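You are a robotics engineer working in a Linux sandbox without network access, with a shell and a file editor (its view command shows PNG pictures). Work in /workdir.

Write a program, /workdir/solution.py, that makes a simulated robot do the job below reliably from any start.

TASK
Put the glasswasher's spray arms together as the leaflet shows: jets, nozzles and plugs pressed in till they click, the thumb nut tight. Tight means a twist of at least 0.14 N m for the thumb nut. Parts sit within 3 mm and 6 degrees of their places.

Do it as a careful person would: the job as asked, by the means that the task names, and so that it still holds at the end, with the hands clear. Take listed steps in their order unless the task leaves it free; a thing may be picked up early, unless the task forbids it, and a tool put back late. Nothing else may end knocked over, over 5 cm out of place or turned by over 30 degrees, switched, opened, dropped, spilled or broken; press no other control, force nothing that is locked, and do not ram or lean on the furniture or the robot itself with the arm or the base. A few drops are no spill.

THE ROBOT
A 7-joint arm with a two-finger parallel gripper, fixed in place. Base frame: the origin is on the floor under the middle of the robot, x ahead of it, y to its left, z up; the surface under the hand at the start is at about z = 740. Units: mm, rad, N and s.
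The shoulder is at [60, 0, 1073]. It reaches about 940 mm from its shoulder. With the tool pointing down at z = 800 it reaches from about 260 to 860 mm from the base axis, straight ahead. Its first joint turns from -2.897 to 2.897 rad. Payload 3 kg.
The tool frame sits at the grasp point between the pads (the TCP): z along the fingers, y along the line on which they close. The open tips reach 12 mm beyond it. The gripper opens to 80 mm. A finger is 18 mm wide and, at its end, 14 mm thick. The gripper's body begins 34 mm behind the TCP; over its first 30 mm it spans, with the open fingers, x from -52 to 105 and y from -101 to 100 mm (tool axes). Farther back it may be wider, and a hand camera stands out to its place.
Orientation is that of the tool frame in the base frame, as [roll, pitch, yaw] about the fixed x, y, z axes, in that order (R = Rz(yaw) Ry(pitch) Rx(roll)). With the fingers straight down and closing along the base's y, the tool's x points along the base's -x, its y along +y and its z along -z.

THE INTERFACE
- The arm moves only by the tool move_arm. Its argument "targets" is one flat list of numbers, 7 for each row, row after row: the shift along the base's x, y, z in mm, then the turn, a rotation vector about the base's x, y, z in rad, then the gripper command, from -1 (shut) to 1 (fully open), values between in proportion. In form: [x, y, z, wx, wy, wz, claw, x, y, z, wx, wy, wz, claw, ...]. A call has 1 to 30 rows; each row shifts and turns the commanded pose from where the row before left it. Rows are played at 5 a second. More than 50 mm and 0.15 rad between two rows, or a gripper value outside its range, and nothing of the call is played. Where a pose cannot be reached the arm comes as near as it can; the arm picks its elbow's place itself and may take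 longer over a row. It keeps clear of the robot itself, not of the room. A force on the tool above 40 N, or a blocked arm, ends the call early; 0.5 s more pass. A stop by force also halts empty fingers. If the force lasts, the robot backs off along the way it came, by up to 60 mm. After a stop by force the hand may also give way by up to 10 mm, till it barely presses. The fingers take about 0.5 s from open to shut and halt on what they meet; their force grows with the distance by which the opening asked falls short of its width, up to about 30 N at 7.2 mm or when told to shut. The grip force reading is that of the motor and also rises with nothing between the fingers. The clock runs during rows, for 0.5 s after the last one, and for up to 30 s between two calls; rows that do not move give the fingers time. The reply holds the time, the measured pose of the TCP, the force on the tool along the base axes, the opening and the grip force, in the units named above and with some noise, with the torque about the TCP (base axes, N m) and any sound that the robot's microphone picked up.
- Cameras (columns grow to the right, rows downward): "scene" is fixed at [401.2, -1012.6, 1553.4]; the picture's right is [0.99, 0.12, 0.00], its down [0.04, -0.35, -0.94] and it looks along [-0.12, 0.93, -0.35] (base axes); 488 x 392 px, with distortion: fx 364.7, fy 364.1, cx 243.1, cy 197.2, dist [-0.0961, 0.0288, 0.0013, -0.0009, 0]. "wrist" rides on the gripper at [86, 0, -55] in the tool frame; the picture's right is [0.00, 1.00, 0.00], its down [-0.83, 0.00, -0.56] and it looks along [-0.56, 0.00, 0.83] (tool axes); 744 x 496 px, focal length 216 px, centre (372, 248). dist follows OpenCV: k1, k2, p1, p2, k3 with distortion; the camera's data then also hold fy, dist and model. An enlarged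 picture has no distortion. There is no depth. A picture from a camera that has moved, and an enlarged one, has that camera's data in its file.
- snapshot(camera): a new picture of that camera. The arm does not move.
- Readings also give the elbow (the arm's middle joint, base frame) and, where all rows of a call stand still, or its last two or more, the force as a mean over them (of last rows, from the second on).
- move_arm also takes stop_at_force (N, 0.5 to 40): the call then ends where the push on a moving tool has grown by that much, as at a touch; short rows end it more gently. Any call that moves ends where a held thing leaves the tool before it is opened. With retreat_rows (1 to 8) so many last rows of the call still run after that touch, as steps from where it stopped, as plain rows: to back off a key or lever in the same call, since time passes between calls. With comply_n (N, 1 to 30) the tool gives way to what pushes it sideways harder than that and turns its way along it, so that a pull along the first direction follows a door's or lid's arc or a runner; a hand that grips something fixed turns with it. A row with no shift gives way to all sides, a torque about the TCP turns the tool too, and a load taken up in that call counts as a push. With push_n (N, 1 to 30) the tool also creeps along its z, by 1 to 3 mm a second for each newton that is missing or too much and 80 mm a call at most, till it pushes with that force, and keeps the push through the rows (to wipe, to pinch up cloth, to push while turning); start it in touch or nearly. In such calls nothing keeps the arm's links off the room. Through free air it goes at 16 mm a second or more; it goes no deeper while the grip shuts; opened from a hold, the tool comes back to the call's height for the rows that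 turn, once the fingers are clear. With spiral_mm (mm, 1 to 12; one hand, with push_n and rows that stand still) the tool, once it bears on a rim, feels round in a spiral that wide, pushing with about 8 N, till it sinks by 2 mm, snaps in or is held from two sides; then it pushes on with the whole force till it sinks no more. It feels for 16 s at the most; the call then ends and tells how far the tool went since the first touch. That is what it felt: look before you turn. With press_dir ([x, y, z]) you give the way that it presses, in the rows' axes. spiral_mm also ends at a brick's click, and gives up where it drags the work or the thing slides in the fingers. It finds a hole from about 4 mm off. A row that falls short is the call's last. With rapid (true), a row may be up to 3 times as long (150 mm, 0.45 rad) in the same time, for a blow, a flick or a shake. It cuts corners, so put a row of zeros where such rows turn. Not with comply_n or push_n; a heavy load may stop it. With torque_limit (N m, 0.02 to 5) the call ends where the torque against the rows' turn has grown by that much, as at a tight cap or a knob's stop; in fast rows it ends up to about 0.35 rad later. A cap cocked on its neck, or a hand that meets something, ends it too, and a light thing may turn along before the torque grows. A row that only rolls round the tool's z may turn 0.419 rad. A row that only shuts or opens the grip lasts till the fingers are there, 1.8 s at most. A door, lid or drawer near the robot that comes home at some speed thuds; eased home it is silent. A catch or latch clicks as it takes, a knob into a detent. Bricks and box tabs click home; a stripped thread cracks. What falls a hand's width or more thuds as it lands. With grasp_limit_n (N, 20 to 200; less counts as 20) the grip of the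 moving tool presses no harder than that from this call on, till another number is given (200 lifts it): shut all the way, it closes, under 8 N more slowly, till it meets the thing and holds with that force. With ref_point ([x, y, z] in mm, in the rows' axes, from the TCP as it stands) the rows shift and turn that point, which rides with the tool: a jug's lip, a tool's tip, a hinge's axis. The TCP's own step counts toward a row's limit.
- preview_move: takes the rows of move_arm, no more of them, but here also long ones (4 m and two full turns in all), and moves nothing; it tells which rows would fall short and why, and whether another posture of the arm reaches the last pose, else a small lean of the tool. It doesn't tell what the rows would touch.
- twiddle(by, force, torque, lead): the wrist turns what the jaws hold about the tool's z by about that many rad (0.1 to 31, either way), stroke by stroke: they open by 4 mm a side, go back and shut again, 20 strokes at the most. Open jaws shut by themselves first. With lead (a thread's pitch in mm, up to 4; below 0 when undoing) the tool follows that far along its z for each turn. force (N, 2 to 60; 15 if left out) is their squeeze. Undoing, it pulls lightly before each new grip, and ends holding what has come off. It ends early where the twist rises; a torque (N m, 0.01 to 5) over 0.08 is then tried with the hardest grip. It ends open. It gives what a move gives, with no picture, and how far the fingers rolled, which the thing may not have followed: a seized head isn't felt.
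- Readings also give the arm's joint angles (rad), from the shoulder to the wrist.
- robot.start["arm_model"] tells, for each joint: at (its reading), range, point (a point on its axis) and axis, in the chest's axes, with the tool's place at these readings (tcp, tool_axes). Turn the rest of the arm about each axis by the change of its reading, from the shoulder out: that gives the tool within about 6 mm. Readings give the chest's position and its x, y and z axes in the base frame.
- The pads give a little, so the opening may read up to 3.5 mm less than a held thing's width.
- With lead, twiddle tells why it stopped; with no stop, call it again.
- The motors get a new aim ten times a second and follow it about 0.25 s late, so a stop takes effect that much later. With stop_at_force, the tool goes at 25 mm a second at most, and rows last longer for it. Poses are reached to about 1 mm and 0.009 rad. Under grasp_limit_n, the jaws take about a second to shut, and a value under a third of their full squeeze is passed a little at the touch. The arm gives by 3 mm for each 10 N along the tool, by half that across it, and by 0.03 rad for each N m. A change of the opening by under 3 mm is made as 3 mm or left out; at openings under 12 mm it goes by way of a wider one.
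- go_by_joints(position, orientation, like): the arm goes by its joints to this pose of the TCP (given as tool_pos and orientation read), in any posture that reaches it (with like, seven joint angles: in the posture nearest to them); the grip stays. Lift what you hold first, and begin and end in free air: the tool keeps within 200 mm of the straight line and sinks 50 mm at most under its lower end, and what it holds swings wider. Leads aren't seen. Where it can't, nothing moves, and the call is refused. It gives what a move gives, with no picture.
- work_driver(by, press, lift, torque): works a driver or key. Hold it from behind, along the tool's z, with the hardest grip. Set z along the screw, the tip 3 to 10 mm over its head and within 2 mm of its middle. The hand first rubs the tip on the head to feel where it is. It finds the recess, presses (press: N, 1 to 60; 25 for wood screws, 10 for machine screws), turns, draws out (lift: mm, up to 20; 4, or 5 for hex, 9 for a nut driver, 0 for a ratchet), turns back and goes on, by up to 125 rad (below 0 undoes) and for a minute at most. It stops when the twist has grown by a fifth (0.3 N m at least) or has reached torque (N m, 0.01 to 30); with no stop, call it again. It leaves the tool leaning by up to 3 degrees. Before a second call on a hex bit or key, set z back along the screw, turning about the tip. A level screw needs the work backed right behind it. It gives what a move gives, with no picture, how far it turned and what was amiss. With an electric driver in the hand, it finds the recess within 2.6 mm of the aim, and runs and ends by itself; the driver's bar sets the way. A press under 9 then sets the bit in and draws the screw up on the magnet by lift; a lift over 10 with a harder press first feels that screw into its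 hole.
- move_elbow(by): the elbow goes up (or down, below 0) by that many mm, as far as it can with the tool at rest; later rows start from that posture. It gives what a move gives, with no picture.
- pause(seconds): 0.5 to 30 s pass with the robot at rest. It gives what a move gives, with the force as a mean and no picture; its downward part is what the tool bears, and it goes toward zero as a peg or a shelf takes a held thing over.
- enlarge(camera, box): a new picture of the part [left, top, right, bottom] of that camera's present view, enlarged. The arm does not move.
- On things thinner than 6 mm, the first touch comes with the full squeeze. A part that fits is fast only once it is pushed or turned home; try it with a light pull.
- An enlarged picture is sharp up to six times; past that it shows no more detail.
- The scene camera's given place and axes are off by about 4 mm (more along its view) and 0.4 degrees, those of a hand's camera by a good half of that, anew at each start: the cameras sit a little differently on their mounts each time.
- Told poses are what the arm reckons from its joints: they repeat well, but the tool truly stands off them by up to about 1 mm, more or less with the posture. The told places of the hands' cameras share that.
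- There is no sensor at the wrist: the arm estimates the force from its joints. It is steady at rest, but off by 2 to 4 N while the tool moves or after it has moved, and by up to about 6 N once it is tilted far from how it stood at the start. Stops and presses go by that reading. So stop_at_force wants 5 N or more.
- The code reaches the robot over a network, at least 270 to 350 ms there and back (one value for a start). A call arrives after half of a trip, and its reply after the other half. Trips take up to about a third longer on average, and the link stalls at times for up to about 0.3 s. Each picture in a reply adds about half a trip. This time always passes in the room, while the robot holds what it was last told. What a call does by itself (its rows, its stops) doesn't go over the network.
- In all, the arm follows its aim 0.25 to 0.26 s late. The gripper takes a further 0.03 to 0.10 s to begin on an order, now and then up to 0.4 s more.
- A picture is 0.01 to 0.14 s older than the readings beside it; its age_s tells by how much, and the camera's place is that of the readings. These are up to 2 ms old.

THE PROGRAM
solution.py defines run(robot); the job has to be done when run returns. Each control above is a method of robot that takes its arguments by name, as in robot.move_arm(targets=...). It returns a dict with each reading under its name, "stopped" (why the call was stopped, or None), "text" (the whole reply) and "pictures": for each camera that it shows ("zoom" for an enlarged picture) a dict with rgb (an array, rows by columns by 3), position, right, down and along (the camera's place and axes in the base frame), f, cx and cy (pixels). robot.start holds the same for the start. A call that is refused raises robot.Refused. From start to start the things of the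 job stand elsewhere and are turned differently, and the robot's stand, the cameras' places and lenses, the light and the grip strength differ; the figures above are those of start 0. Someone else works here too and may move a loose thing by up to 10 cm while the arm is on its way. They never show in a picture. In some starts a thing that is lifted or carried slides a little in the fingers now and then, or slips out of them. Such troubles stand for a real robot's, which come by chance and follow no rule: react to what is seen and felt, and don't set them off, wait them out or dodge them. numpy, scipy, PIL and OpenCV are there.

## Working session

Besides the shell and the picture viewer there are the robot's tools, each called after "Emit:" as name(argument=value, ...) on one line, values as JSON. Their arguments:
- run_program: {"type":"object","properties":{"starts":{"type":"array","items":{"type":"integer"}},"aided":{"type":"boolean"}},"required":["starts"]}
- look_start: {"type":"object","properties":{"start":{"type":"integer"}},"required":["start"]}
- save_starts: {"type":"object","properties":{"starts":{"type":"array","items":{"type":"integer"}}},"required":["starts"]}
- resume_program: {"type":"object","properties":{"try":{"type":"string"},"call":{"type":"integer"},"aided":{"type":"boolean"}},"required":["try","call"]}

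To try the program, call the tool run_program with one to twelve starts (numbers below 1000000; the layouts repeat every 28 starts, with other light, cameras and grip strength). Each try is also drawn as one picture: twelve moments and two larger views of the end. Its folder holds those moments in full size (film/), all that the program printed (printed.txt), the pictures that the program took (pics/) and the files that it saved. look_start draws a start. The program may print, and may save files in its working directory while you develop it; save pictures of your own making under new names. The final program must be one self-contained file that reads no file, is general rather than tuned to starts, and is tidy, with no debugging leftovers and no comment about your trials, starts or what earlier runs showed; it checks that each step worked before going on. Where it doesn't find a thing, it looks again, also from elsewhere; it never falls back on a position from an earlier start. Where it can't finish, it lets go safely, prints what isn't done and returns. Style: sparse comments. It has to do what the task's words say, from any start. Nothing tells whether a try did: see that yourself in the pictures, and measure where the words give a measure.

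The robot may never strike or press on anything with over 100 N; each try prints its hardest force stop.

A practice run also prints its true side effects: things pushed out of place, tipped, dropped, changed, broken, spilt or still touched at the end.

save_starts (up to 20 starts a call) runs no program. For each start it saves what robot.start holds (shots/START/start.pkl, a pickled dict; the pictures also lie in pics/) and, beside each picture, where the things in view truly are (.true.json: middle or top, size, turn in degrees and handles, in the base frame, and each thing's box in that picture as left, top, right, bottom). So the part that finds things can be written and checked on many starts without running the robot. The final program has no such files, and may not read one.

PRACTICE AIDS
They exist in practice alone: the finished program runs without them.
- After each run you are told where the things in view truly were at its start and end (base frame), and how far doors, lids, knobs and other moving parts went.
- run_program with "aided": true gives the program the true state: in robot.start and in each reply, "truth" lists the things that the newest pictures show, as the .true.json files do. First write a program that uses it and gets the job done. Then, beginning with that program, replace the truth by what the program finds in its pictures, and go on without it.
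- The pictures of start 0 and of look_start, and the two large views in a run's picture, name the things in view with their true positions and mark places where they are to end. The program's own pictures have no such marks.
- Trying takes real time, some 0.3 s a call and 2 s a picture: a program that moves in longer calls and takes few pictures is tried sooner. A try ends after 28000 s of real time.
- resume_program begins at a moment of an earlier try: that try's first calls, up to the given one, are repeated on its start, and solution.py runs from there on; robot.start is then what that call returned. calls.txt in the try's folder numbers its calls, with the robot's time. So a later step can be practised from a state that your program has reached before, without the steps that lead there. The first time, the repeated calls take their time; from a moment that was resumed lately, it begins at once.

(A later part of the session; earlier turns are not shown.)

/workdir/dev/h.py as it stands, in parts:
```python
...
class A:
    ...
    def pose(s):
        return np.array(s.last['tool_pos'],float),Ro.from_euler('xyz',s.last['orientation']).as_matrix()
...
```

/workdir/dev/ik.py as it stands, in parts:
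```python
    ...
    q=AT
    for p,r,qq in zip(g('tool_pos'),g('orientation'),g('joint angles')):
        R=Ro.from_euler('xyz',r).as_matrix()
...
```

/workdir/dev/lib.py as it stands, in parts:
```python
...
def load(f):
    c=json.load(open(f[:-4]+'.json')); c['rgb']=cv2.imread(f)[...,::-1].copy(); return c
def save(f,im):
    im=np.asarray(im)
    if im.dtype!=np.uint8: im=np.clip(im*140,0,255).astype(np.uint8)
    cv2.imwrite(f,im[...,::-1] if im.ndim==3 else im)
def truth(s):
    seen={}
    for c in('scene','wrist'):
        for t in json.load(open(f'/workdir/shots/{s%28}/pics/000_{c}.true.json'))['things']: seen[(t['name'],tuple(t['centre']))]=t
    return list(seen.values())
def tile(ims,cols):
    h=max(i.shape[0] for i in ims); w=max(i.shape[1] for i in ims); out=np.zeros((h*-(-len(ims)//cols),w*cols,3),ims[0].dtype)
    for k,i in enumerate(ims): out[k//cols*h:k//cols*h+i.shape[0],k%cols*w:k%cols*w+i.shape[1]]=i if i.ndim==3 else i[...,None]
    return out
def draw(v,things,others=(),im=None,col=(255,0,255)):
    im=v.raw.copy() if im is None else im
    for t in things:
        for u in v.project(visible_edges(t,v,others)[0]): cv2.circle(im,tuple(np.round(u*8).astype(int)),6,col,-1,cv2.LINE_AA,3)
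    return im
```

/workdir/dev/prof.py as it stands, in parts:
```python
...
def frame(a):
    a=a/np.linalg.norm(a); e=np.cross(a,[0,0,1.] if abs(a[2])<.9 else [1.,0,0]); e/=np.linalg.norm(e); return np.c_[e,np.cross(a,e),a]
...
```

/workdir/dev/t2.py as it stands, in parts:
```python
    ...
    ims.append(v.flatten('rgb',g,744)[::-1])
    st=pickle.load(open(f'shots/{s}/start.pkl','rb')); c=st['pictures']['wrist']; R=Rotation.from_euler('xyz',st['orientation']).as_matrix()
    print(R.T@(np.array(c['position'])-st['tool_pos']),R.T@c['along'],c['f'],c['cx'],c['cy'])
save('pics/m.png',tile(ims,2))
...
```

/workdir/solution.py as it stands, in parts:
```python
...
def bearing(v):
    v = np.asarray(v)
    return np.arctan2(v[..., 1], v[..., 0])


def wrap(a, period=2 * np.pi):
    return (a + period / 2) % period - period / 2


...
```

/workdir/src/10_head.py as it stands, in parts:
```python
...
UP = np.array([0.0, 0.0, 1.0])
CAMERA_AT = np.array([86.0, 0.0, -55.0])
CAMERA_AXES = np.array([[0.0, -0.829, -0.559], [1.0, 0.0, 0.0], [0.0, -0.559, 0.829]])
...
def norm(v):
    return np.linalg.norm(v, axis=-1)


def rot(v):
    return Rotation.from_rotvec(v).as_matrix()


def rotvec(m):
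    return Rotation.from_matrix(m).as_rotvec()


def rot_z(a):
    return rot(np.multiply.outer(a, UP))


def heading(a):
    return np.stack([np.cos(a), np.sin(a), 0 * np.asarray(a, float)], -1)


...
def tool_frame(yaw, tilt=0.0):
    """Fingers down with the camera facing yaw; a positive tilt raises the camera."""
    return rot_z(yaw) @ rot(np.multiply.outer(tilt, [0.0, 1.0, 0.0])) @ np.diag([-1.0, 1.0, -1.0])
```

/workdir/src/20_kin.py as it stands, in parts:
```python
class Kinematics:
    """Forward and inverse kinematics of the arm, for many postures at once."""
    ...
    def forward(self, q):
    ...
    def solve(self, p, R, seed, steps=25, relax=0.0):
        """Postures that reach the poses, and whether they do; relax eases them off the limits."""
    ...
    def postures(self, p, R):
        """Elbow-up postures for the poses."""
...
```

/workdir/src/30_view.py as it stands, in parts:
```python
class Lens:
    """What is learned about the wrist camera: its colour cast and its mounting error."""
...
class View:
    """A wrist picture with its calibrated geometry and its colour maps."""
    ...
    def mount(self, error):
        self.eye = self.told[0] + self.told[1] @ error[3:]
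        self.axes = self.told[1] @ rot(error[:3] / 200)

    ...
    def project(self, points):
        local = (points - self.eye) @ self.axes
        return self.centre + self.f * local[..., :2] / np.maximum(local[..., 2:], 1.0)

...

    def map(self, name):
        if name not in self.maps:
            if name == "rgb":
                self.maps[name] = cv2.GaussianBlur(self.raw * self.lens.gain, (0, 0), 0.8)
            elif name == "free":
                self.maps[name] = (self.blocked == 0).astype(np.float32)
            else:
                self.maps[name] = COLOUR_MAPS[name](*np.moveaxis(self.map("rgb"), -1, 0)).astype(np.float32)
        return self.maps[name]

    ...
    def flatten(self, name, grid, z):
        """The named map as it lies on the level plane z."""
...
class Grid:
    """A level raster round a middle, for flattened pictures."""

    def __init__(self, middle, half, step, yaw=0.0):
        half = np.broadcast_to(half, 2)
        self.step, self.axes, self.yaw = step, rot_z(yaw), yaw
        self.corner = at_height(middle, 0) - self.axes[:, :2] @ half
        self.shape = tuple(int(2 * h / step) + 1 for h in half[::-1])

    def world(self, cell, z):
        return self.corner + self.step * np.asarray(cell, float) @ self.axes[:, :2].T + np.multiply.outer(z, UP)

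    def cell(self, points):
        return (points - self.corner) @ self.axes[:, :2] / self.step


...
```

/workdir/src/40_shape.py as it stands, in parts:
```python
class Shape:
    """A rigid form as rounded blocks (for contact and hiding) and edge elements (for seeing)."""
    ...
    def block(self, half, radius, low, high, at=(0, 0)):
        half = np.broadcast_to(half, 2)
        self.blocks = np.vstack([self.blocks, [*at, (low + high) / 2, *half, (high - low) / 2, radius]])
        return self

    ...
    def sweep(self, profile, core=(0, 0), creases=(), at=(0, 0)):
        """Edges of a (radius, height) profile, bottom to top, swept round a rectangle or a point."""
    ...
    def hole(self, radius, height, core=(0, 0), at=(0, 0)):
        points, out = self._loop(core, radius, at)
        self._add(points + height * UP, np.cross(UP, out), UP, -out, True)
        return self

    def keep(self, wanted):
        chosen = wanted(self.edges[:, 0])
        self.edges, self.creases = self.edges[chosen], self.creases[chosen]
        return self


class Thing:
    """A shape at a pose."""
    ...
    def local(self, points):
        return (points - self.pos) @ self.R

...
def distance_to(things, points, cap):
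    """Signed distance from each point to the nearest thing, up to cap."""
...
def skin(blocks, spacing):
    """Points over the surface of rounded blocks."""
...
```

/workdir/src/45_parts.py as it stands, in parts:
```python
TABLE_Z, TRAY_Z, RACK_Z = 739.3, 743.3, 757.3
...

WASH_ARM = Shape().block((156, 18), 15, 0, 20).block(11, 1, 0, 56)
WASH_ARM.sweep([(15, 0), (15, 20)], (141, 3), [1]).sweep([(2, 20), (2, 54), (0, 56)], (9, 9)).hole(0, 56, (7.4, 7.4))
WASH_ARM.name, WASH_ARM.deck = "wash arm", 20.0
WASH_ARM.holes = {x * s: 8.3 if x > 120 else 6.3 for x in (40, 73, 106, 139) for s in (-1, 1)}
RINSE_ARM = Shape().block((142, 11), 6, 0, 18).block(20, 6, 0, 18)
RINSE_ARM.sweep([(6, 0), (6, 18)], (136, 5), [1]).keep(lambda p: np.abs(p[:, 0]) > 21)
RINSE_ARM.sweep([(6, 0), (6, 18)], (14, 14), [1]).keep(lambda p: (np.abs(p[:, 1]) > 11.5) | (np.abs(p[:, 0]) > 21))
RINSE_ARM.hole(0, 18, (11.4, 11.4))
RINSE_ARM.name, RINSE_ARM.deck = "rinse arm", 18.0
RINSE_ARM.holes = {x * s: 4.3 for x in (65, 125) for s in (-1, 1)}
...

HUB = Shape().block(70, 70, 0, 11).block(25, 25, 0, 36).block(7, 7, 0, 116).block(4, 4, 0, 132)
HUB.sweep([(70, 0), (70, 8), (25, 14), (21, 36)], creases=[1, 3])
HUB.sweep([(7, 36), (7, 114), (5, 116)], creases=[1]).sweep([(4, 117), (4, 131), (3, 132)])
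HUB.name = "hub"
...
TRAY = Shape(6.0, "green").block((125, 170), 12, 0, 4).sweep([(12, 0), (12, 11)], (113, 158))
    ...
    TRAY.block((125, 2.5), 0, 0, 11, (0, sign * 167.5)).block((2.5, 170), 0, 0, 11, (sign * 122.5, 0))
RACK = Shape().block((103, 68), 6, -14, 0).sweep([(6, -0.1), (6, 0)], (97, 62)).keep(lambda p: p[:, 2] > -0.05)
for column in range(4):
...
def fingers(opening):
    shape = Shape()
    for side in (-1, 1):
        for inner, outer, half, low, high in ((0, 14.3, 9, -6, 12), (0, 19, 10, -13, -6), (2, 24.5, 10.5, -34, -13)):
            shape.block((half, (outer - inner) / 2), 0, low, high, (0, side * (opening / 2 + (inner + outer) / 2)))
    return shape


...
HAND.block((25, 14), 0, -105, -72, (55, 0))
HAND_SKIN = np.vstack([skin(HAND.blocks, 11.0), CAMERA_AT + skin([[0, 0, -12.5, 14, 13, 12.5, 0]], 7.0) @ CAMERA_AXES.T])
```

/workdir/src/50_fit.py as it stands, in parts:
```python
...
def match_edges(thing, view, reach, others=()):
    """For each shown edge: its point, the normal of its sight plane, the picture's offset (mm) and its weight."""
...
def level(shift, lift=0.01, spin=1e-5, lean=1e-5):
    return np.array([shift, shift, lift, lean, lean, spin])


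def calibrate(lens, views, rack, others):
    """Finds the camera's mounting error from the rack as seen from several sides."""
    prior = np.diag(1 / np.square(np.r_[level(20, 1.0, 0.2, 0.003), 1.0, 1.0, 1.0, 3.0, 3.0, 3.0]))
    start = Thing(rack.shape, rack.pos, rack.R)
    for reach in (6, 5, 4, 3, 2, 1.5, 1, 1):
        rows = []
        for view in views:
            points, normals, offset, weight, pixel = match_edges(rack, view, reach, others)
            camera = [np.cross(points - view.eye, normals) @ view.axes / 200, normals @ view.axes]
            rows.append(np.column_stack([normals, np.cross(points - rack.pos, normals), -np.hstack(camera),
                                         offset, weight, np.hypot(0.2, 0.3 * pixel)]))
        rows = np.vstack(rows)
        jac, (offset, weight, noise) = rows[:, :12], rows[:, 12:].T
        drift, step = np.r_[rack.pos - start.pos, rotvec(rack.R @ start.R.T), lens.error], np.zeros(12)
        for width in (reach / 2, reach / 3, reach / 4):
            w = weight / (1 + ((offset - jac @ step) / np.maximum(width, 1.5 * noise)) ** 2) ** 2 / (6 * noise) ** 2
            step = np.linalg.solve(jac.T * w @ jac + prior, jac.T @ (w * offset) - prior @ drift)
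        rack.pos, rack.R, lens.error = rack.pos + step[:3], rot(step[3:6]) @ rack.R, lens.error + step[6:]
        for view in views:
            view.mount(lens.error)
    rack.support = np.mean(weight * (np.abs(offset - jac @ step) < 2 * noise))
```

View /workdir/pics/m.png

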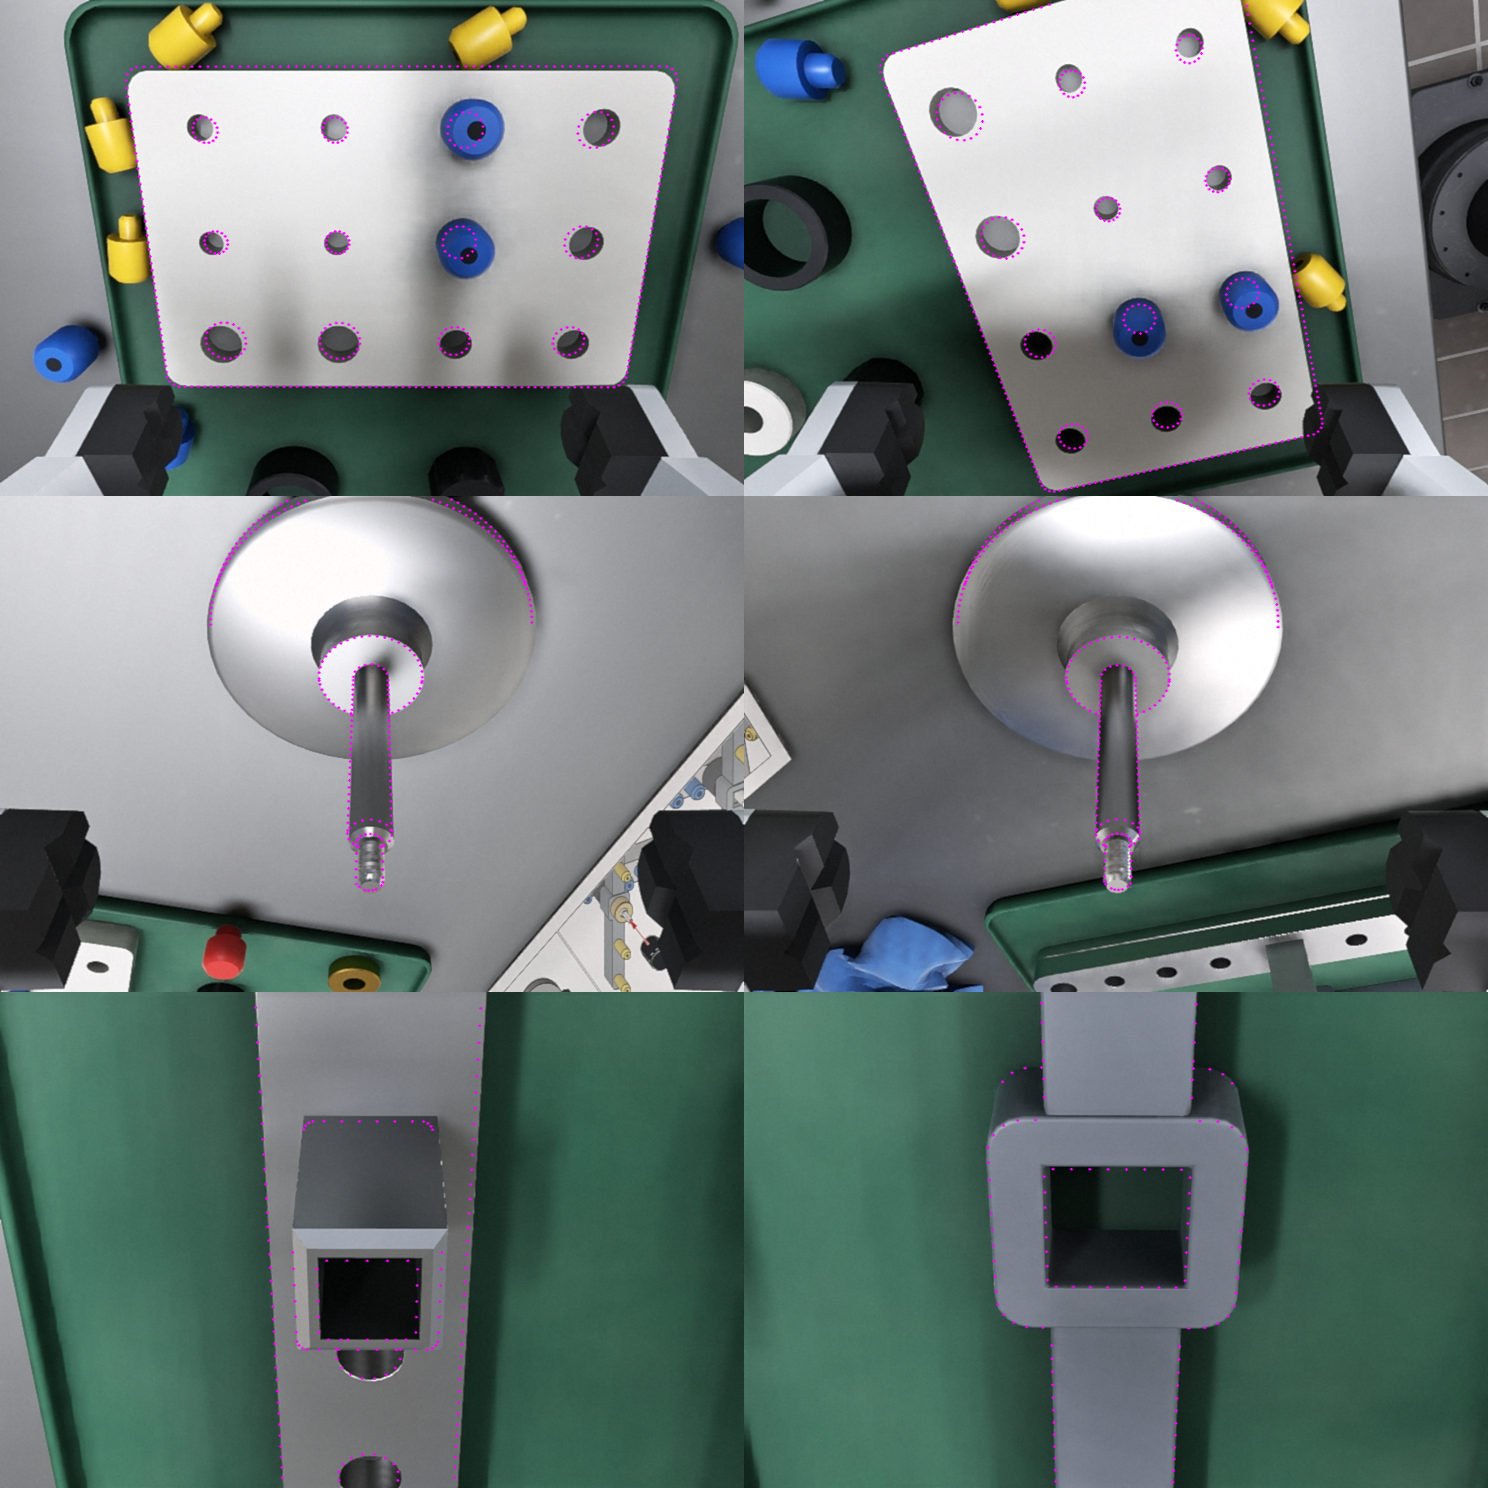

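```bash
cd /workdir; cat >> dev/lib.py <<'EOF'
def dims(make,x,sets,reaches=(3,2,1.5,1,1,.7,.7,.5),lens=None,slack=level(20,1,.1,.003)):
    """sets: list of (thing, views)"""
    from scipy.spatial import cKDTree
    x=np.array(x,float); x0=x.copy(); n=len(x); z0=[t.pos.copy() for t,_ in sets]
    for reach in reaches:
        S=make(*x); P=[make(*(x+.004*np.eye(n)[i])) for i in range(n)]; T=cKDTree(S.edges[:,0]); J=[];O=[];W=[]
        N=n+6*len(sets)+6
        for k,(t,vs) in enumerate(sets):
            t.shape=S
            for v in vs:
                p,m,o,w,px=match_edges(t,v,reach)
                if not len(p): continue
                i=T.query(t.local(p))[1]; j=np.zeros((len(p),N))
                for c,q in enumerate(P):
                    if len(q.edges)==len(S.edges): j[:,c]=(((q.edges[i,0]-S.edges[i,0])@t.R.T)*m).sum(1)/.004
                j[:,n+6*k:n+6*k+6]=np.c_[m,np.cross(p-t.pos,m)]
                if lens: j[:,-6:]=-np.c_[np.cross(p-v.eye,m)@v.axes/200,m@v.axes]
                J.append(j);O.append(o);W.append(w/np.hypot(.1,.3*px)**2/9)
        J,O,W=map(np.concatenate,(J,O,W)); s=np.zeros(N); pr=np.diag(1/np.r_[np.ones(n)*2,np.tile(slack,len(sets)),np.ones(6)]**2)
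        d=np.r_[x-x0,np.concatenate([np.r_[t.pos-z,rotvec(t.R@rot_z(t.yaw).T)] for (t,_),z in zip(sets,z0)]),np.zeros(6)]
        for wd in(2,3,4):
            w=W/(1+((O-J@s)/(reach/wd))**2)**2; H=J.T*w@J+pr; s=np.linalg.solve(H,J.T@(w*O)-pr@d)
        x+=s[:n]
        for k,(t,vs) in enumerate(sets):
            t.pos=t.pos+s[n+6*k:n+6*k+3]; t.R=rot(s[n+6*k+3:n+6*k+6])@t.R
        if lens:
            lens.error=lens.error+s[-6:]
            for t,vs in sets:
                for v in vs: v.mount(lens.error)
    print(make.__name__,dict(zip(make.__code__.co_varnames,np.round(x,2).tolist())),'sd',np.sqrt(np.diag(np.linalg.inv(H)))[:n],'med',np.median(abs(O)).round(3),[t.pos for t,_ in sets][:3],lens.error if lens else '')
    return x
EOF
cat > dev/t5.py <<'EOF'
exec(open('dev/lib.py').read())
L=Lens(); L.gain[:]=1/140; L.error=np.array([.5,-.34,-.72,.2,1.65,1.87])
vs=[View(l[1],L) for l in pickle.load(open('runs/007_start0/cal.pkl','rb'))]
u=np.array([1,1,0])/2**.5; w=np.array([-1,1,0])/2**.5
rack=Thing(RACK,np.array([582.3,208.3,RACK_Z])+u*45-25*w,rot_z(-np.pi/4))
def mrack(hx,hy,r,ox,oy,a,b,c):
    S=Shape().block((hx,hy),r,-14,0).sweep([(r,-.1),(r,0)],(hx-r,hy-r)).keep(lambda p:p[:,2]>-.05)
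    for column in range(4):
        for row in range(3): S.hole(a if column < 2 else b if row == 2 else c, 0, at=(ox+50 * column - 75, oy+45 * row - 45))
    return S
dims(mrack,[102,66,6,0,0,6.8,8.8,4.8],[(rack,vs)],lens=L)
ims=[draw(v,[rack]) for v in vs[:1]]
P='runs/008_start0/pics/%03d_zoom.png'
V=[View(load(P%i),L) for i in (33,35,39,40,44,45,49)]
def mhub(R,h,rc,hc,rs,hs,rt,ht,hb):
    S=Shape().block(69,69,0,7).block(21,21,0,35).block(6.5,6.5,0,114).block(3.5,3.5,0,131)
    S.sweep([(R,0),(R,h),(25,hb),(rc,hc)],creases=[1,3]).hole(25,hb).sweep([(rs,36),(rs,hs),(5,116)],creases=[1]).sweep([(rt,117),(rt,ht-1),(3,ht)]); return S
hub=Thing(HUB,[483,574.7,TABLE_Z]); dims(mhub,[70,9,21,36,7,114,4,132,14],[(hub,V)],slack=level(20,.1))
ims+=[draw(v,[hub]) for v in V[2:3]]
V=[View(load(P%i),L) for i in (52,55,57,59,62,65,66)]
def mwash(l,w,r,h,bore,hs,a,b,x1,x2,x3,x4):
    S=Shape().block((155,17.5),15,0,19.5).block(10.5,1,0,54).sweep([(r,0),(r,h)],(l-r,w-r),[1]).sweep([(2,20),(2,hs-2),(0,hs)],(9,9)).keep(lambda p:abs(p[:,2]-20)+(abs(p[:,:2]).max(1)>12)>1e-3).hole(0,hs,(bore,bore))
    for x in(x1,x2,x3,x4):
        for s in(-1,1): S.hole(b if x>120 else a,h,at=(x*s,0))
    return S
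def mrinse(l,w,r,h,B,rb,hb,bore,a,x1,x2):
    S=Shape().block((141,10.5),6,0,15).block(19.5,6,0,17.5).sweep([(r,0),(r,h)],(l-r,w-r),[1]).keep(lambda p:abs(p[:,0])>21).sweep([(rb,0),(rb,hb)],(B-rb,B-rb),[1]).keep(lambda p: (np.abs(p[:, 1]) > 11.5) | (np.abs(p[:, 0]) > 21)).hole(0,hb,(bore,bore))
    for x in(x1,x2):
        for s in(-1,1): S.hole(a,h,at=(x*s,0))
    return S
A=[Thing(WASH_ARM,[290.4,709.7,TRAY_Z],rot_z(np.radians(47.7))),Thing(RINSE_ARM,[215.6,776.5,TRAY_Z],rot_z(np.radians(47.7)))]
dims(mwash,[156,18,15,20.1,7.4,56,6.3,8.3,40,73,106,139],[(A[0],V)],slack=level(20,.1,.1,.002))
dims(mrinse,[142,11,6,16.5,20,6,18,11.4,4.3,65,125],[(A[1],V)],slack=level(20,.1,.1,.002))
ims+=[draw(v,A) for v in (V[0],V[2])]
save('pics/m.png',tile(ims,2))
EOF
python3 dev/t5.py
```

```text
mrack {'hx': 100.34, 'hy': 65.32, 'r': 8.56, 'ox': -0.01, 'oy': -0.02, 'a': 6.65, 'b': 8.69, 'c': 4.7} sd [0.06 0.04 0.25 0.06 0.04 0.04 0.04 0.03] med 0.077 [array([631.99, 222.18, 757.07])] [ 0.58 -0.21 -0.58  0.09  1.7   1.31]
mhub {'R': 69.94, 'h': 12.25, 'rc': 20.92, 'hc': 35.61, 'rs': 6.93, 'hs': 115.31, 'rt': 3.3, 'ht': 131.44, 'hb': 13.68} sd [0.05 0.12 0.07 0.16 0.04 0.14 0.08 0.13 0.28] med 0.232 [array([483.07, 574.7 , 739.32])] 
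mwash {'l': 156.28, 'w': 18.08, 'r': 13.17, 'h': 19.67, 'bore': 7.26, 'hs': 55.81, 'a': 6.21, 'b': 8.2, 'x1': 39.89, 'x2': 72.85, 'x3': 105.68, 'x4': 138.76} sd [0.24 0.03 0.57 0.12 0.07 0.18 0.05 0.11 0.11 0.12 0.16 0.17] med 0.167 [array([289.82, 710.09, 743.34])] 
mrinse {'l': 141.77, 'w': 10.99, 'r': 5.98, 'h': 16.78, 'B': 19.83, 'rb': 6.53, 'hb': 18.13, 'bore': 11.35, 'a': 4.21, 'x1': 64.82, 'x2': 124.69} sd [0.21 0.03 0.5  0.12 0.08 0.41 0.19 0.08 0.08 0.17 0.18] med 0.15 [array([215.96, 777.13, 743.32])] 
```

View /workdir/pics/m.png

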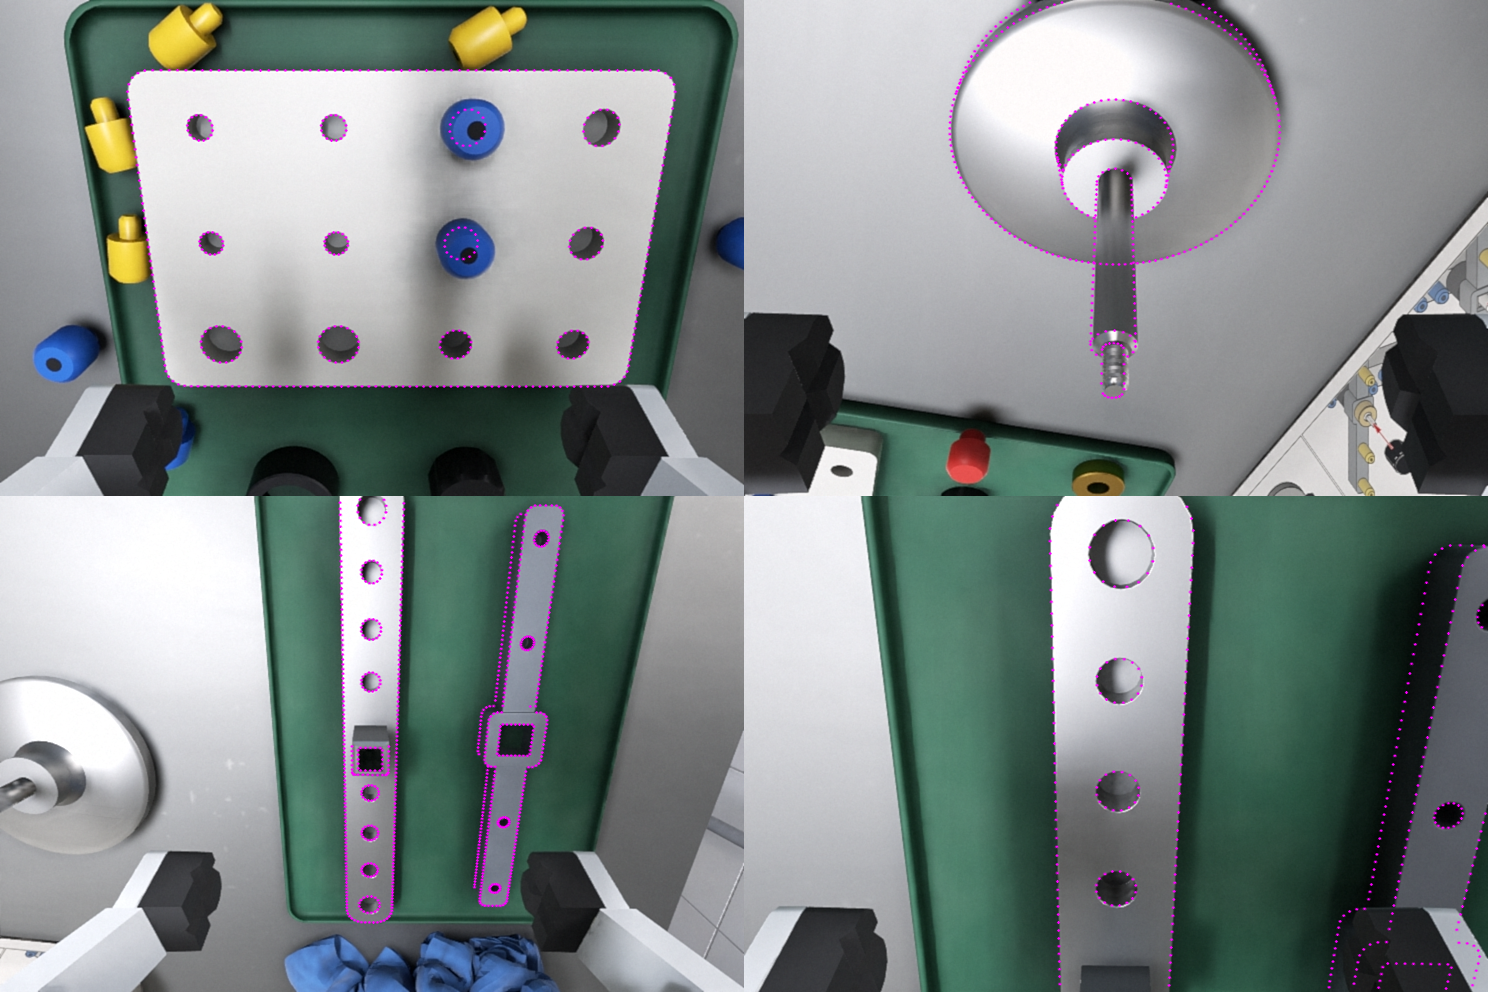

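```bash
cd /workdir; python3 - <<'EOF'
import re
f='src/45_parts.py'; s=open(f).read()
s=s.replace("WASH_ARM = Shape().block((156, 18), 15, 0, 20).block(11, 1, 0, 56)","WASH_ARM = Shape().block((156, 18), 13, 0, 20).block(11, 1, 0, 54).block(9, 0, 0, 56)")
s=s.replace("WASH_ARM.sweep([(15, 0), (15, 20)], (141, 3), [1]).sweep([(2, 20), (2, 54), (0, 56)], (9, 9)).hole(0, 56, (7.4, 7.4))",
"WASH_ARM.sweep([(2, 20), (2, 54), (0, 56)], (9, 9), [2]).keep(lambda p: p[:, 2] > 30).hole(0, 56, (7.4, 7.4))\nWASH_ARM.sweep([(13, 0), (13, 20)], (143, 5), [1])")
s=s.replace("block((142, 11), 6, 0, 18).block(20","block((142, 11), 6, 0, 17).block(20").replace("sweep([(6, 0), (6, 18)], (136, 5)","sweep([(6, 0), (6, 17)], (136, 5)").replace('"rinse arm", 18.0','"rinse arm", 17.0')
s=s.replace("HUB = Shape().block(70, 70, 0, 11).block(25, 25, 0, 36)","HUB = Shape().block(70, 70, 0, 12).block(22, 22, 0, 36)").replace("[(70, 0), (70, 8), (25, 14), (21, 36)], creases=[1, 3])","[(70, 0), (70, 12), (25, 14), (21, 36)], creases=[1, 3]).hole(25, 14)")
s=s.replace("[(7, 36), (7, 114), (5, 116)], creases=[1]).sweep([(4, 117), (4, 131), (3, 132)])","[(7, 36), (7, 114.5), (5, 116)], creases=[1]).sweep([(3.7, 117), (3.7, 131), (3, 132)])")
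s=s.replace("block((103, 68), 6, -14, 0).sweep([(6, -0.1), (6, 0)], (97, 62))","block((100, 65), 8, -14, 0).sweep([(8, -0.1), (8, 0)], (92, 57))")
open(f,'w').write(s)
f='src/50_fit.py'; s=open(f).read()
s=s.replace("1.0, 1.0, 1.0, 3.0, 3.0, 3.0]))","1.0, 1.0, 1.0, 3.0, 3.0, 3.0, 1.0]))").replace("-np.hstack(camera),\n","-np.hstack(camera), pixel,\n")
s=s.replace("rows[:, :12], rows[:, 12:].T","rows[:, :13], rows[:, 13:].T").replace("lens.error], np.zeros(12)","lens.error, 0], np.zeros(13)").replace("lens.error + step[6:]","lens.error + step[6:12]")
open(f,'w').write(s)
EOF
cat > src/60_hand.py <<'EOF'
class GiveUp(Exception):
    """A step that cannot be finished."""


class Retry(Exception):
    """An attempt that failed and may be made afresh."""


def finger_slack(things, p, R, opening, spacing=3.5):
    """Free room round the fingers at each pose."""
    probes = skin(fingers(opening).blocks, spacing)
    return distance_to(things, p[:, None] + probes @ R.transpose(0, 2, 1), 12.0).min(1)


def hand_slack(things, p, R):
    return distance_to(things, p[:, None] + HAND_SKIN @ R.transpose(0, 2, 1), 30.0).min(1)


def arm_slack(things, arm, q):
    p, R, joints, _ = arm.forward(q)
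    wrist, elbow = joints[:, 5], joints[:, 3]
    balls = [p - depth * R[:, :, 2] for depth in (135, 180, 225)] + [wrist + k * (elbow - wrist) for k in (0, 0.25, 0.5)]
    return (distance_to(things, np.stack(balls, 1), 120.0) - [52, 54, 62, 75, 72, 72]).min(1)


class Hand:
    """The robot's moves and pictures, in poses of the base frame."""

    def __init__(self, robot):
        self.robot, self.arm, self.lens = robot, Kinematics(robot.start), Lens()
        self.claw, self.load = 1.0, None
        self.read(robot.start)

    def read(self, reply):
        self.pos = np.array(reply["tool_pos"], float)
        self.R = Rotation.from_euler("xyz", reply["orientation"]).as_matrix()
        self.q, self.force = np.array(reply["joint angles"], float), np.array(reply["force"], float)
        self.width, self.stopped, self.text = reply["width"], reply["stopped"], reply["text"]

    def play(self, shifts, turns=None, **options):
        turns = np.zeros((len(shifts), 3)) if turns is None else turns
        rows = np.column_stack([shifts, turns, np.full(len(shifts), self.claw)])
        self.read(self.robot.move_arm(targets=rows.ravel().tolist(), **options))

    def line(self, goal, R=None, step=45.0, **options):
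        shift, turn = goal - self.pos, np.zeros(3) if R is None else rotvec(R @ self.R.T)
        count = int(np.clip(np.ceil(max(norm(shift) / step, norm(turn) / 0.14)), 1, 30))
        self.play(np.tile(shift / count, (count, 1)), np.tile(turn / count, (count, 1)), **options)

    def aim_claw(self, opening):
        self.claw = float(np.clip(opening / 40 - 1, -1, 1))

    def grip(self, opening):
        self.aim_claw(opening)
        self.play(np.zeros((1, 3)))

    def body(self):
        return Thing(fingers(self.width), self.pos, self.R)

    def room(self, things, q):
        """The least free room of arm, hand and load at each posture."""
        p, R = self.arm.forward(q)[:2]
        slack = [finger_slack(things, p, R, max(self.width, 40 * self.claw + 40), 9.0) * 2.5,
                 hand_slack(things, p, R), arm_slack(things, self.arm, q)]
        if self.load:
            probes = self.load.world(skin(self.load.shape.blocks, 9.0))
            slack.append(distance_to(things, p[:, None] + probes @ R.transpose(0, 2, 1), 30.0).min(1))
        return np.min(slack, 0)

    def swing(self, q):
        """Goes by the joints to a posture, in legs short enough to keep near the straight line."""
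        start = self.q
        for legs in range(1, 6):
            marks = np.linspace(start, q[0], 8 * legs + 1)
            path = self.arm.forward(marks)[0]
            chords = np.linspace(path[:-1:8], path[8::8], 8, endpoint=False, axis=1).reshape(-1, 3)
            floor = np.repeat(np.minimum(path[:-1:8, 2], path[8::8, 2]), 8)
            if norm(chords - path[:-1]).max() < 150 and (floor - path[:-1, 2]).max() < 35:
                break
        for mark in marks[8::8]:
            p, R = (x[0] for x in self.arm.forward(mark)[:2])
            try:
                self.read(self.robot.go_by_joints(position=p.tolist(), like=mark.tolist(),
                                                  orientation=Rotation.from_matrix(R).as_euler("xyz").tolist()))
            except self.robot.Refused:
                raise Retry("no way for the arm") from None
            if self.stopped:
                raise Retry("stopped on the way")

    def travel(self, things, p, R):
        """Goes to a pose in free air, over whatever lies between."""
        goal, reached = self.arm.postures(p[None], R[None])
        if not reached[0]:
            raise Retry("pose out of reach")
        ends, frames, seeds = np.array([self.pos, p]), np.array([self.R, R]), np.array([self.q, goal[0]])
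        for height in (0, *np.arange(ends[:, 2].min() + 30, 1260, 40)):
            tops = np.column_stack([ends[:, :2], np.maximum(ends[:, 2], height)])
            q, reached = self.arm.solve(tops, frames, seeds, 10)
            if not reached.all():
                continue
            room = self.room(things, np.linspace(*q, int(np.abs(q[1] - q[0]).max() / 0.06 + norm(p - self.pos) / 20) + 3))
            if room.min() >= np.clip(min(room[0], room[-1]) - 3, 10, 20):
                break
        else:
            raise Retry("no free way")
        if tops[0, 2] > self.pos[2]:
            self.line(tops[0])
        self.swing(q[1:])
        if tops[1, 2] > p[2]:
            self.line(p, R)

    def look(self, points=None):
        """A picture of the whole view, or enlarged round the points."""
        if points is None:
            picture = self.robot.snapshot(camera="wrist")["pictures"]["wrist"]
        else:
            local = ((points - self.pos) @ self.R - CAMERA_AT) @ CAMERA_AXES
            uv = np.clip([372, 248] + 216 * local[:, :2] / np.maximum(local[:, 2:], 10), 0, [744, 430])
            half = np.clip(np.max(np.ptp(uv, axis=0) / [3, 2]) + 3, 41.5, 248) * np.array([1.5, 1])
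            middle = np.clip((uv.min(0) + uv.max(0)) / 2, half, [744, 496] - half)
            picture = self.robot.enlarge(camera="wrist", box=np.r_[middle - half, middle + half].tolist())["pictures"]["zoom"]
        view = View(picture, self.lens)
        view.hide([self.body(), Thing(HAND_FRONT, self.pos, self.R)], 2.5)
        return view


def sight_pose(target, yaw, slant, distance):
    """The tool pose from which the camera sees the target, slant rad off the vertical toward yaw."""
    R = tool_frame(yaw, 0.3 - slant)
    return target - distance * (heading(yaw) * np.sin(slant) - UP * np.cos(slant)) - R @ CAMERA_AT, R


EOF
python3 - <<'EOF'
f='/workdir/src/30_view.py'; s=open(f).read()
s=s.replace('''    def map(self, name):''','''    def hide(self, things, margin):
        for thing in things:
            for corners in self.project(thing.corners(margin)).reshape(-1, 8, 2):
                cv2.fillConvexPoly(self.blocked, cv2.convexHull(np.clip(corners, -30000, 30000).astype(np.int32)), 1)

    def map(self, name):''')
open(f,'w').write(s)
f='/workdir/src/45_parts.py'; s=open(f).read()
s=s.replace("HAND_SKIN =","HAND_FRONT = Shape().block((19, 400), 0, -60, -37)\nHAND_SKIN =")
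open(f,'w').write(s)
EOF
cat > src/70_find.py <<'EOF'
def balance(view, pixels, brightness):
    """Sets the colour gains so that these neutral pixels come out grey."""
    view.lens.gain = (brightness / np.maximum(np.median(pixels.reshape(-1, 3), axis=0), 1)).astype(np.float32)
    view.maps.clear()


def find_trays(view):
    grid = Grid(view.eye, 1100, 4.0)
    green = (view.flatten("green", grid, TRAY_Z) * view.flatten("free", grid, TRAY_Z) > 0.5).astype(np.uint8)
    green = cv2.morphologyEx(green, cv2.MORPH_CLOSE, np.ones((7, 7), np.uint8))
    trays = []
    for contour in cv2.findContours(green, cv2.RETR_EXTERNAL, cv2.CHAIN_APPROX_SIMPLE)[0]:
        middle, size, angle = cv2.minAreaRect(contour)
        if np.abs(np.sort(size) * grid.step - [250, 340]).max() < 35:
            pos, yaw = grid.world(middle, TABLE_Z), np.radians(angle) + (size[0] > size[1]) * np.pi / 2
            trays.append(Thing(TRAY, pos, rot_z(yaw + np.pi * (heading(yaw + np.pi / 2) @ pos < 0))))
    return trays


EOF
cat > dev/t6.py <<'EOF'
exec(open('dev/lib.py').read())
for s in range(28):
    st=pickle.load(open(f'shots/{s}/start.pkl','rb')); v=View(st['pictures']['wrist'],Lens())
    m=np.median(v.raw[465:].reshape(-1,3),0); balance(v,v.raw[465:],1.)
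    hub=np.array([t['centre'] for t in truth(s) if 'hub' in t['name']][0],float); g=Grid(hub,110,4); v.lens.gain[:]=1; t=np.median(v.flatten('rgb',g,740).reshape(-1,3),0)
    print(s,m,t,m/m[1]/(t/t[1]))
for s in(3,4,5,18):
  for k in(2,4):
    v=View(load(f'runs/015_start{s}/pics/00{k}_wrist.png'),Lens()); balance(v,v.raw[465:],1.); print(s,[(t.pos,round(t.yaw*57.3)) for t in find_trays(v)])
EOF
python3 dev/t6.py
```

```text
0 [209. 207. 211.] [156.16 156.84 158.27] [1.01 1.   1.01]
1 [116. 125. 124.] [0. 0. 0.] [nan nan nan]
2 [142. 147. 141.] [0. 0. 0.] [nan nan nan]
3 [133. 136. 137.] [123.04 126.73 124.94] [1.01 1.   1.02]
4 [147. 137. 127.] [158.86 145.09 128.14] [0.98 1.   1.05]
5 [172. 173. 176.] [138.44 137.58 132.5 ] [0.99 1.   1.06]
6 [143. 142. 134.] [185.23 182.56 170.77] [0.99 1.   1.01]
7 [151. 154. 150.] [147.43 148.07 140.43] [0.98 1.   1.03]
8 [164. 158. 146.] [50.16 47.68 42.28] [0.99 1.   1.04]
9 [172. 170. 160.] [227.2  222.89 209.29] [0.99 1.   1.  ]
10 [150. 154. 165.] [139.12 144.11 151.39] [1.01 1.   1.02]
11 [142. 145. 142.] [0. 0. 0.] [nan nan nan]
12 [134. 132. 125.] [112.23 109.73  99.63] [0.99 1.   1.04]
13 [147. 151. 150.] [0. 0. 0.] [nan nan nan]
14 [156. 154. 152.] [109.92 108.32 103.84] [1.   1.   1.03]
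15 [171. 180. 187.] [159.72 165.4  165.99] [0.98 1.   1.04]
16 [164. 161. 154.] [0. 0. 0.] [nan nan nan]
17 [156. 155. 148.] [117.34 114.63 107.46] [0.98 1.   1.02]
18 [123. 121.  89.] [166.93 162.13 117.71] [0.99 1.   1.01]
19 [166. 160. 153.] [0. 0. 0.] [nan nan nan]
20 [123. 128. 125.] [145.9  147.31 139.67] [0.97 1.   1.03]
21 [139. 141. 134.] [0. 0. 0.] [nan nan nan]
22 [162. 169. 178.] [189.72 198.93 208.16] [1.01 1.   1.01]
23 [98. 97. 91.] [118.19 112.77 101.6 ] [0.96 1.   1.04]
24 [166. 164. 160.] [132.41 130.09 121.91] [0.99 1.   1.04]
25 [131. 139. 139.] [126.16 131.55 127.3 ] [0.98 1.   1.03]
26 [161. 154. 146.] [0. 0. 0.] [nan nan nan]/workdir/dev/t6.py:6: RuntimeWarning: invalid value encountered in divide
  print(s,m,t,m/m[1]/(t/t[1]))
Traceback (most recent call last):
  File "/workdir/dev/t6.py", line 5, in <module>
    hub=np.array([t['centre'] for t in truth(s) if 'hub' in t['name']][0],float); g=Grid(hub,110,4); v.lens.gain[:]=1; t=np.median(v.flatten('rgb',g,740).reshape(-1,3),0)
                 ~~~~~~~~~~~~~~~~~~~~~~~~~~~~~~~~~~~~~~~~~~~~~~~~~~~~~^^^
IndexError: list index out of range
```

```bash
cd /workdir; cat src/*.py - > solution.py <<'EOF'
import pickle,time
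def run(robot):
    np.set_printoptions(precision=2,suppress=True,linewidth=200)
    L=open('log.txt','w')
    def log(*a): print(*a,file=L,flush=True)
    H=Hand(robot); rec=[]
    look=H.look
    def lk(tag,points=None):
        v=look(points); rec.append((tag,H.pos,H.R,H.width,v.told,v.f,v.centre,cv2.imencode('.png',v.raw)[1])); pickle.dump(rec,open('views.pkl','wb')); return v
    foot=H.arm.shoulder*[1,1,0]; az=bearing(H.pos-foot); trays=[]; aim=az
    for k,turn in enumerate((0,.6,-.6,1.2,-1.2)):
        aim=az+turn if not trays or k>2 else aim+np.sign(wrap(bearing(trays[0].pos-foot)-aim))*.6
        H.travel([TABLE],foot+420*heading(aim)+1240*UP,tool_frame(aim,.05))
        v=lk('wide')
        if k==0: balance(v,v.raw[465:],1.)
        trays+=[t for t in find_trays(v) if all(norm(t.pos-o.pos)>150 for o in trays)]
        log(k,aim,[t.pos for t in trays])
        if len(trays)==2: break
    trays.sort(key=lambda t:bearing(t.pos-foot)); parts,arms=trays
    mid=(parts.pos+arms.pos)/2; depth=parts.R[:,1]; side=parts.R[:,0]
    def area(c,a,b,h=40): return np.array([c+x*a*side+y*b*depth+z*UP for x in(-1,1) for y in(-1,1) for z in(0,h)])
    obst=[TABLE,Thing(LEAFLET,parts.pos+190*depth-200*side,parts.R@rot([np.pi/2-LEAFLET_LEAN,0,0])),Thing(Shape().block(200,0,0,135),mid)]
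    c=(mid+arms.pos)/2; H.travel(obst,*sight_pose(c,bearing(c-foot),.3,540))
    lk('wide'); lk('arms',area(arms.pos,150,190)); lk('hub',area(mid+110*depth,260,260))
    c=parts.pos; a=bearing(c-foot); rack=c-75*depth
    for yaw,slant,dist in((0,.5,430),(-1.4,.5,420),(-1.4,-.4,200),(1.6,-.4,200),(1.6,.5,420),(3.0,.3,430)):
        try: H.travel(obst,*sight_pose(c if dist>300 else rack,a+yaw,slant,dist))
        except Retry as e: log('skip',yaw,e); continue
        if dist>300: lk('far',area(c,205,250))
        else: lk('near',area(rack,130,100,20))
        if yaw==0: lk('hub',area(mid+110*depth,260,260))
        log(yaw,H.q,H.pos)
    p=area(rack,100,100); local=0
    r=robot.enlarge(camera='wrist',box=[272,50,472,350]); log(r['pictures']['zoom']['rgb'].shape,r['pictures']['zoom']['f'],r.keys(),r['clock'])
EOF
```

```text
(no output)
```

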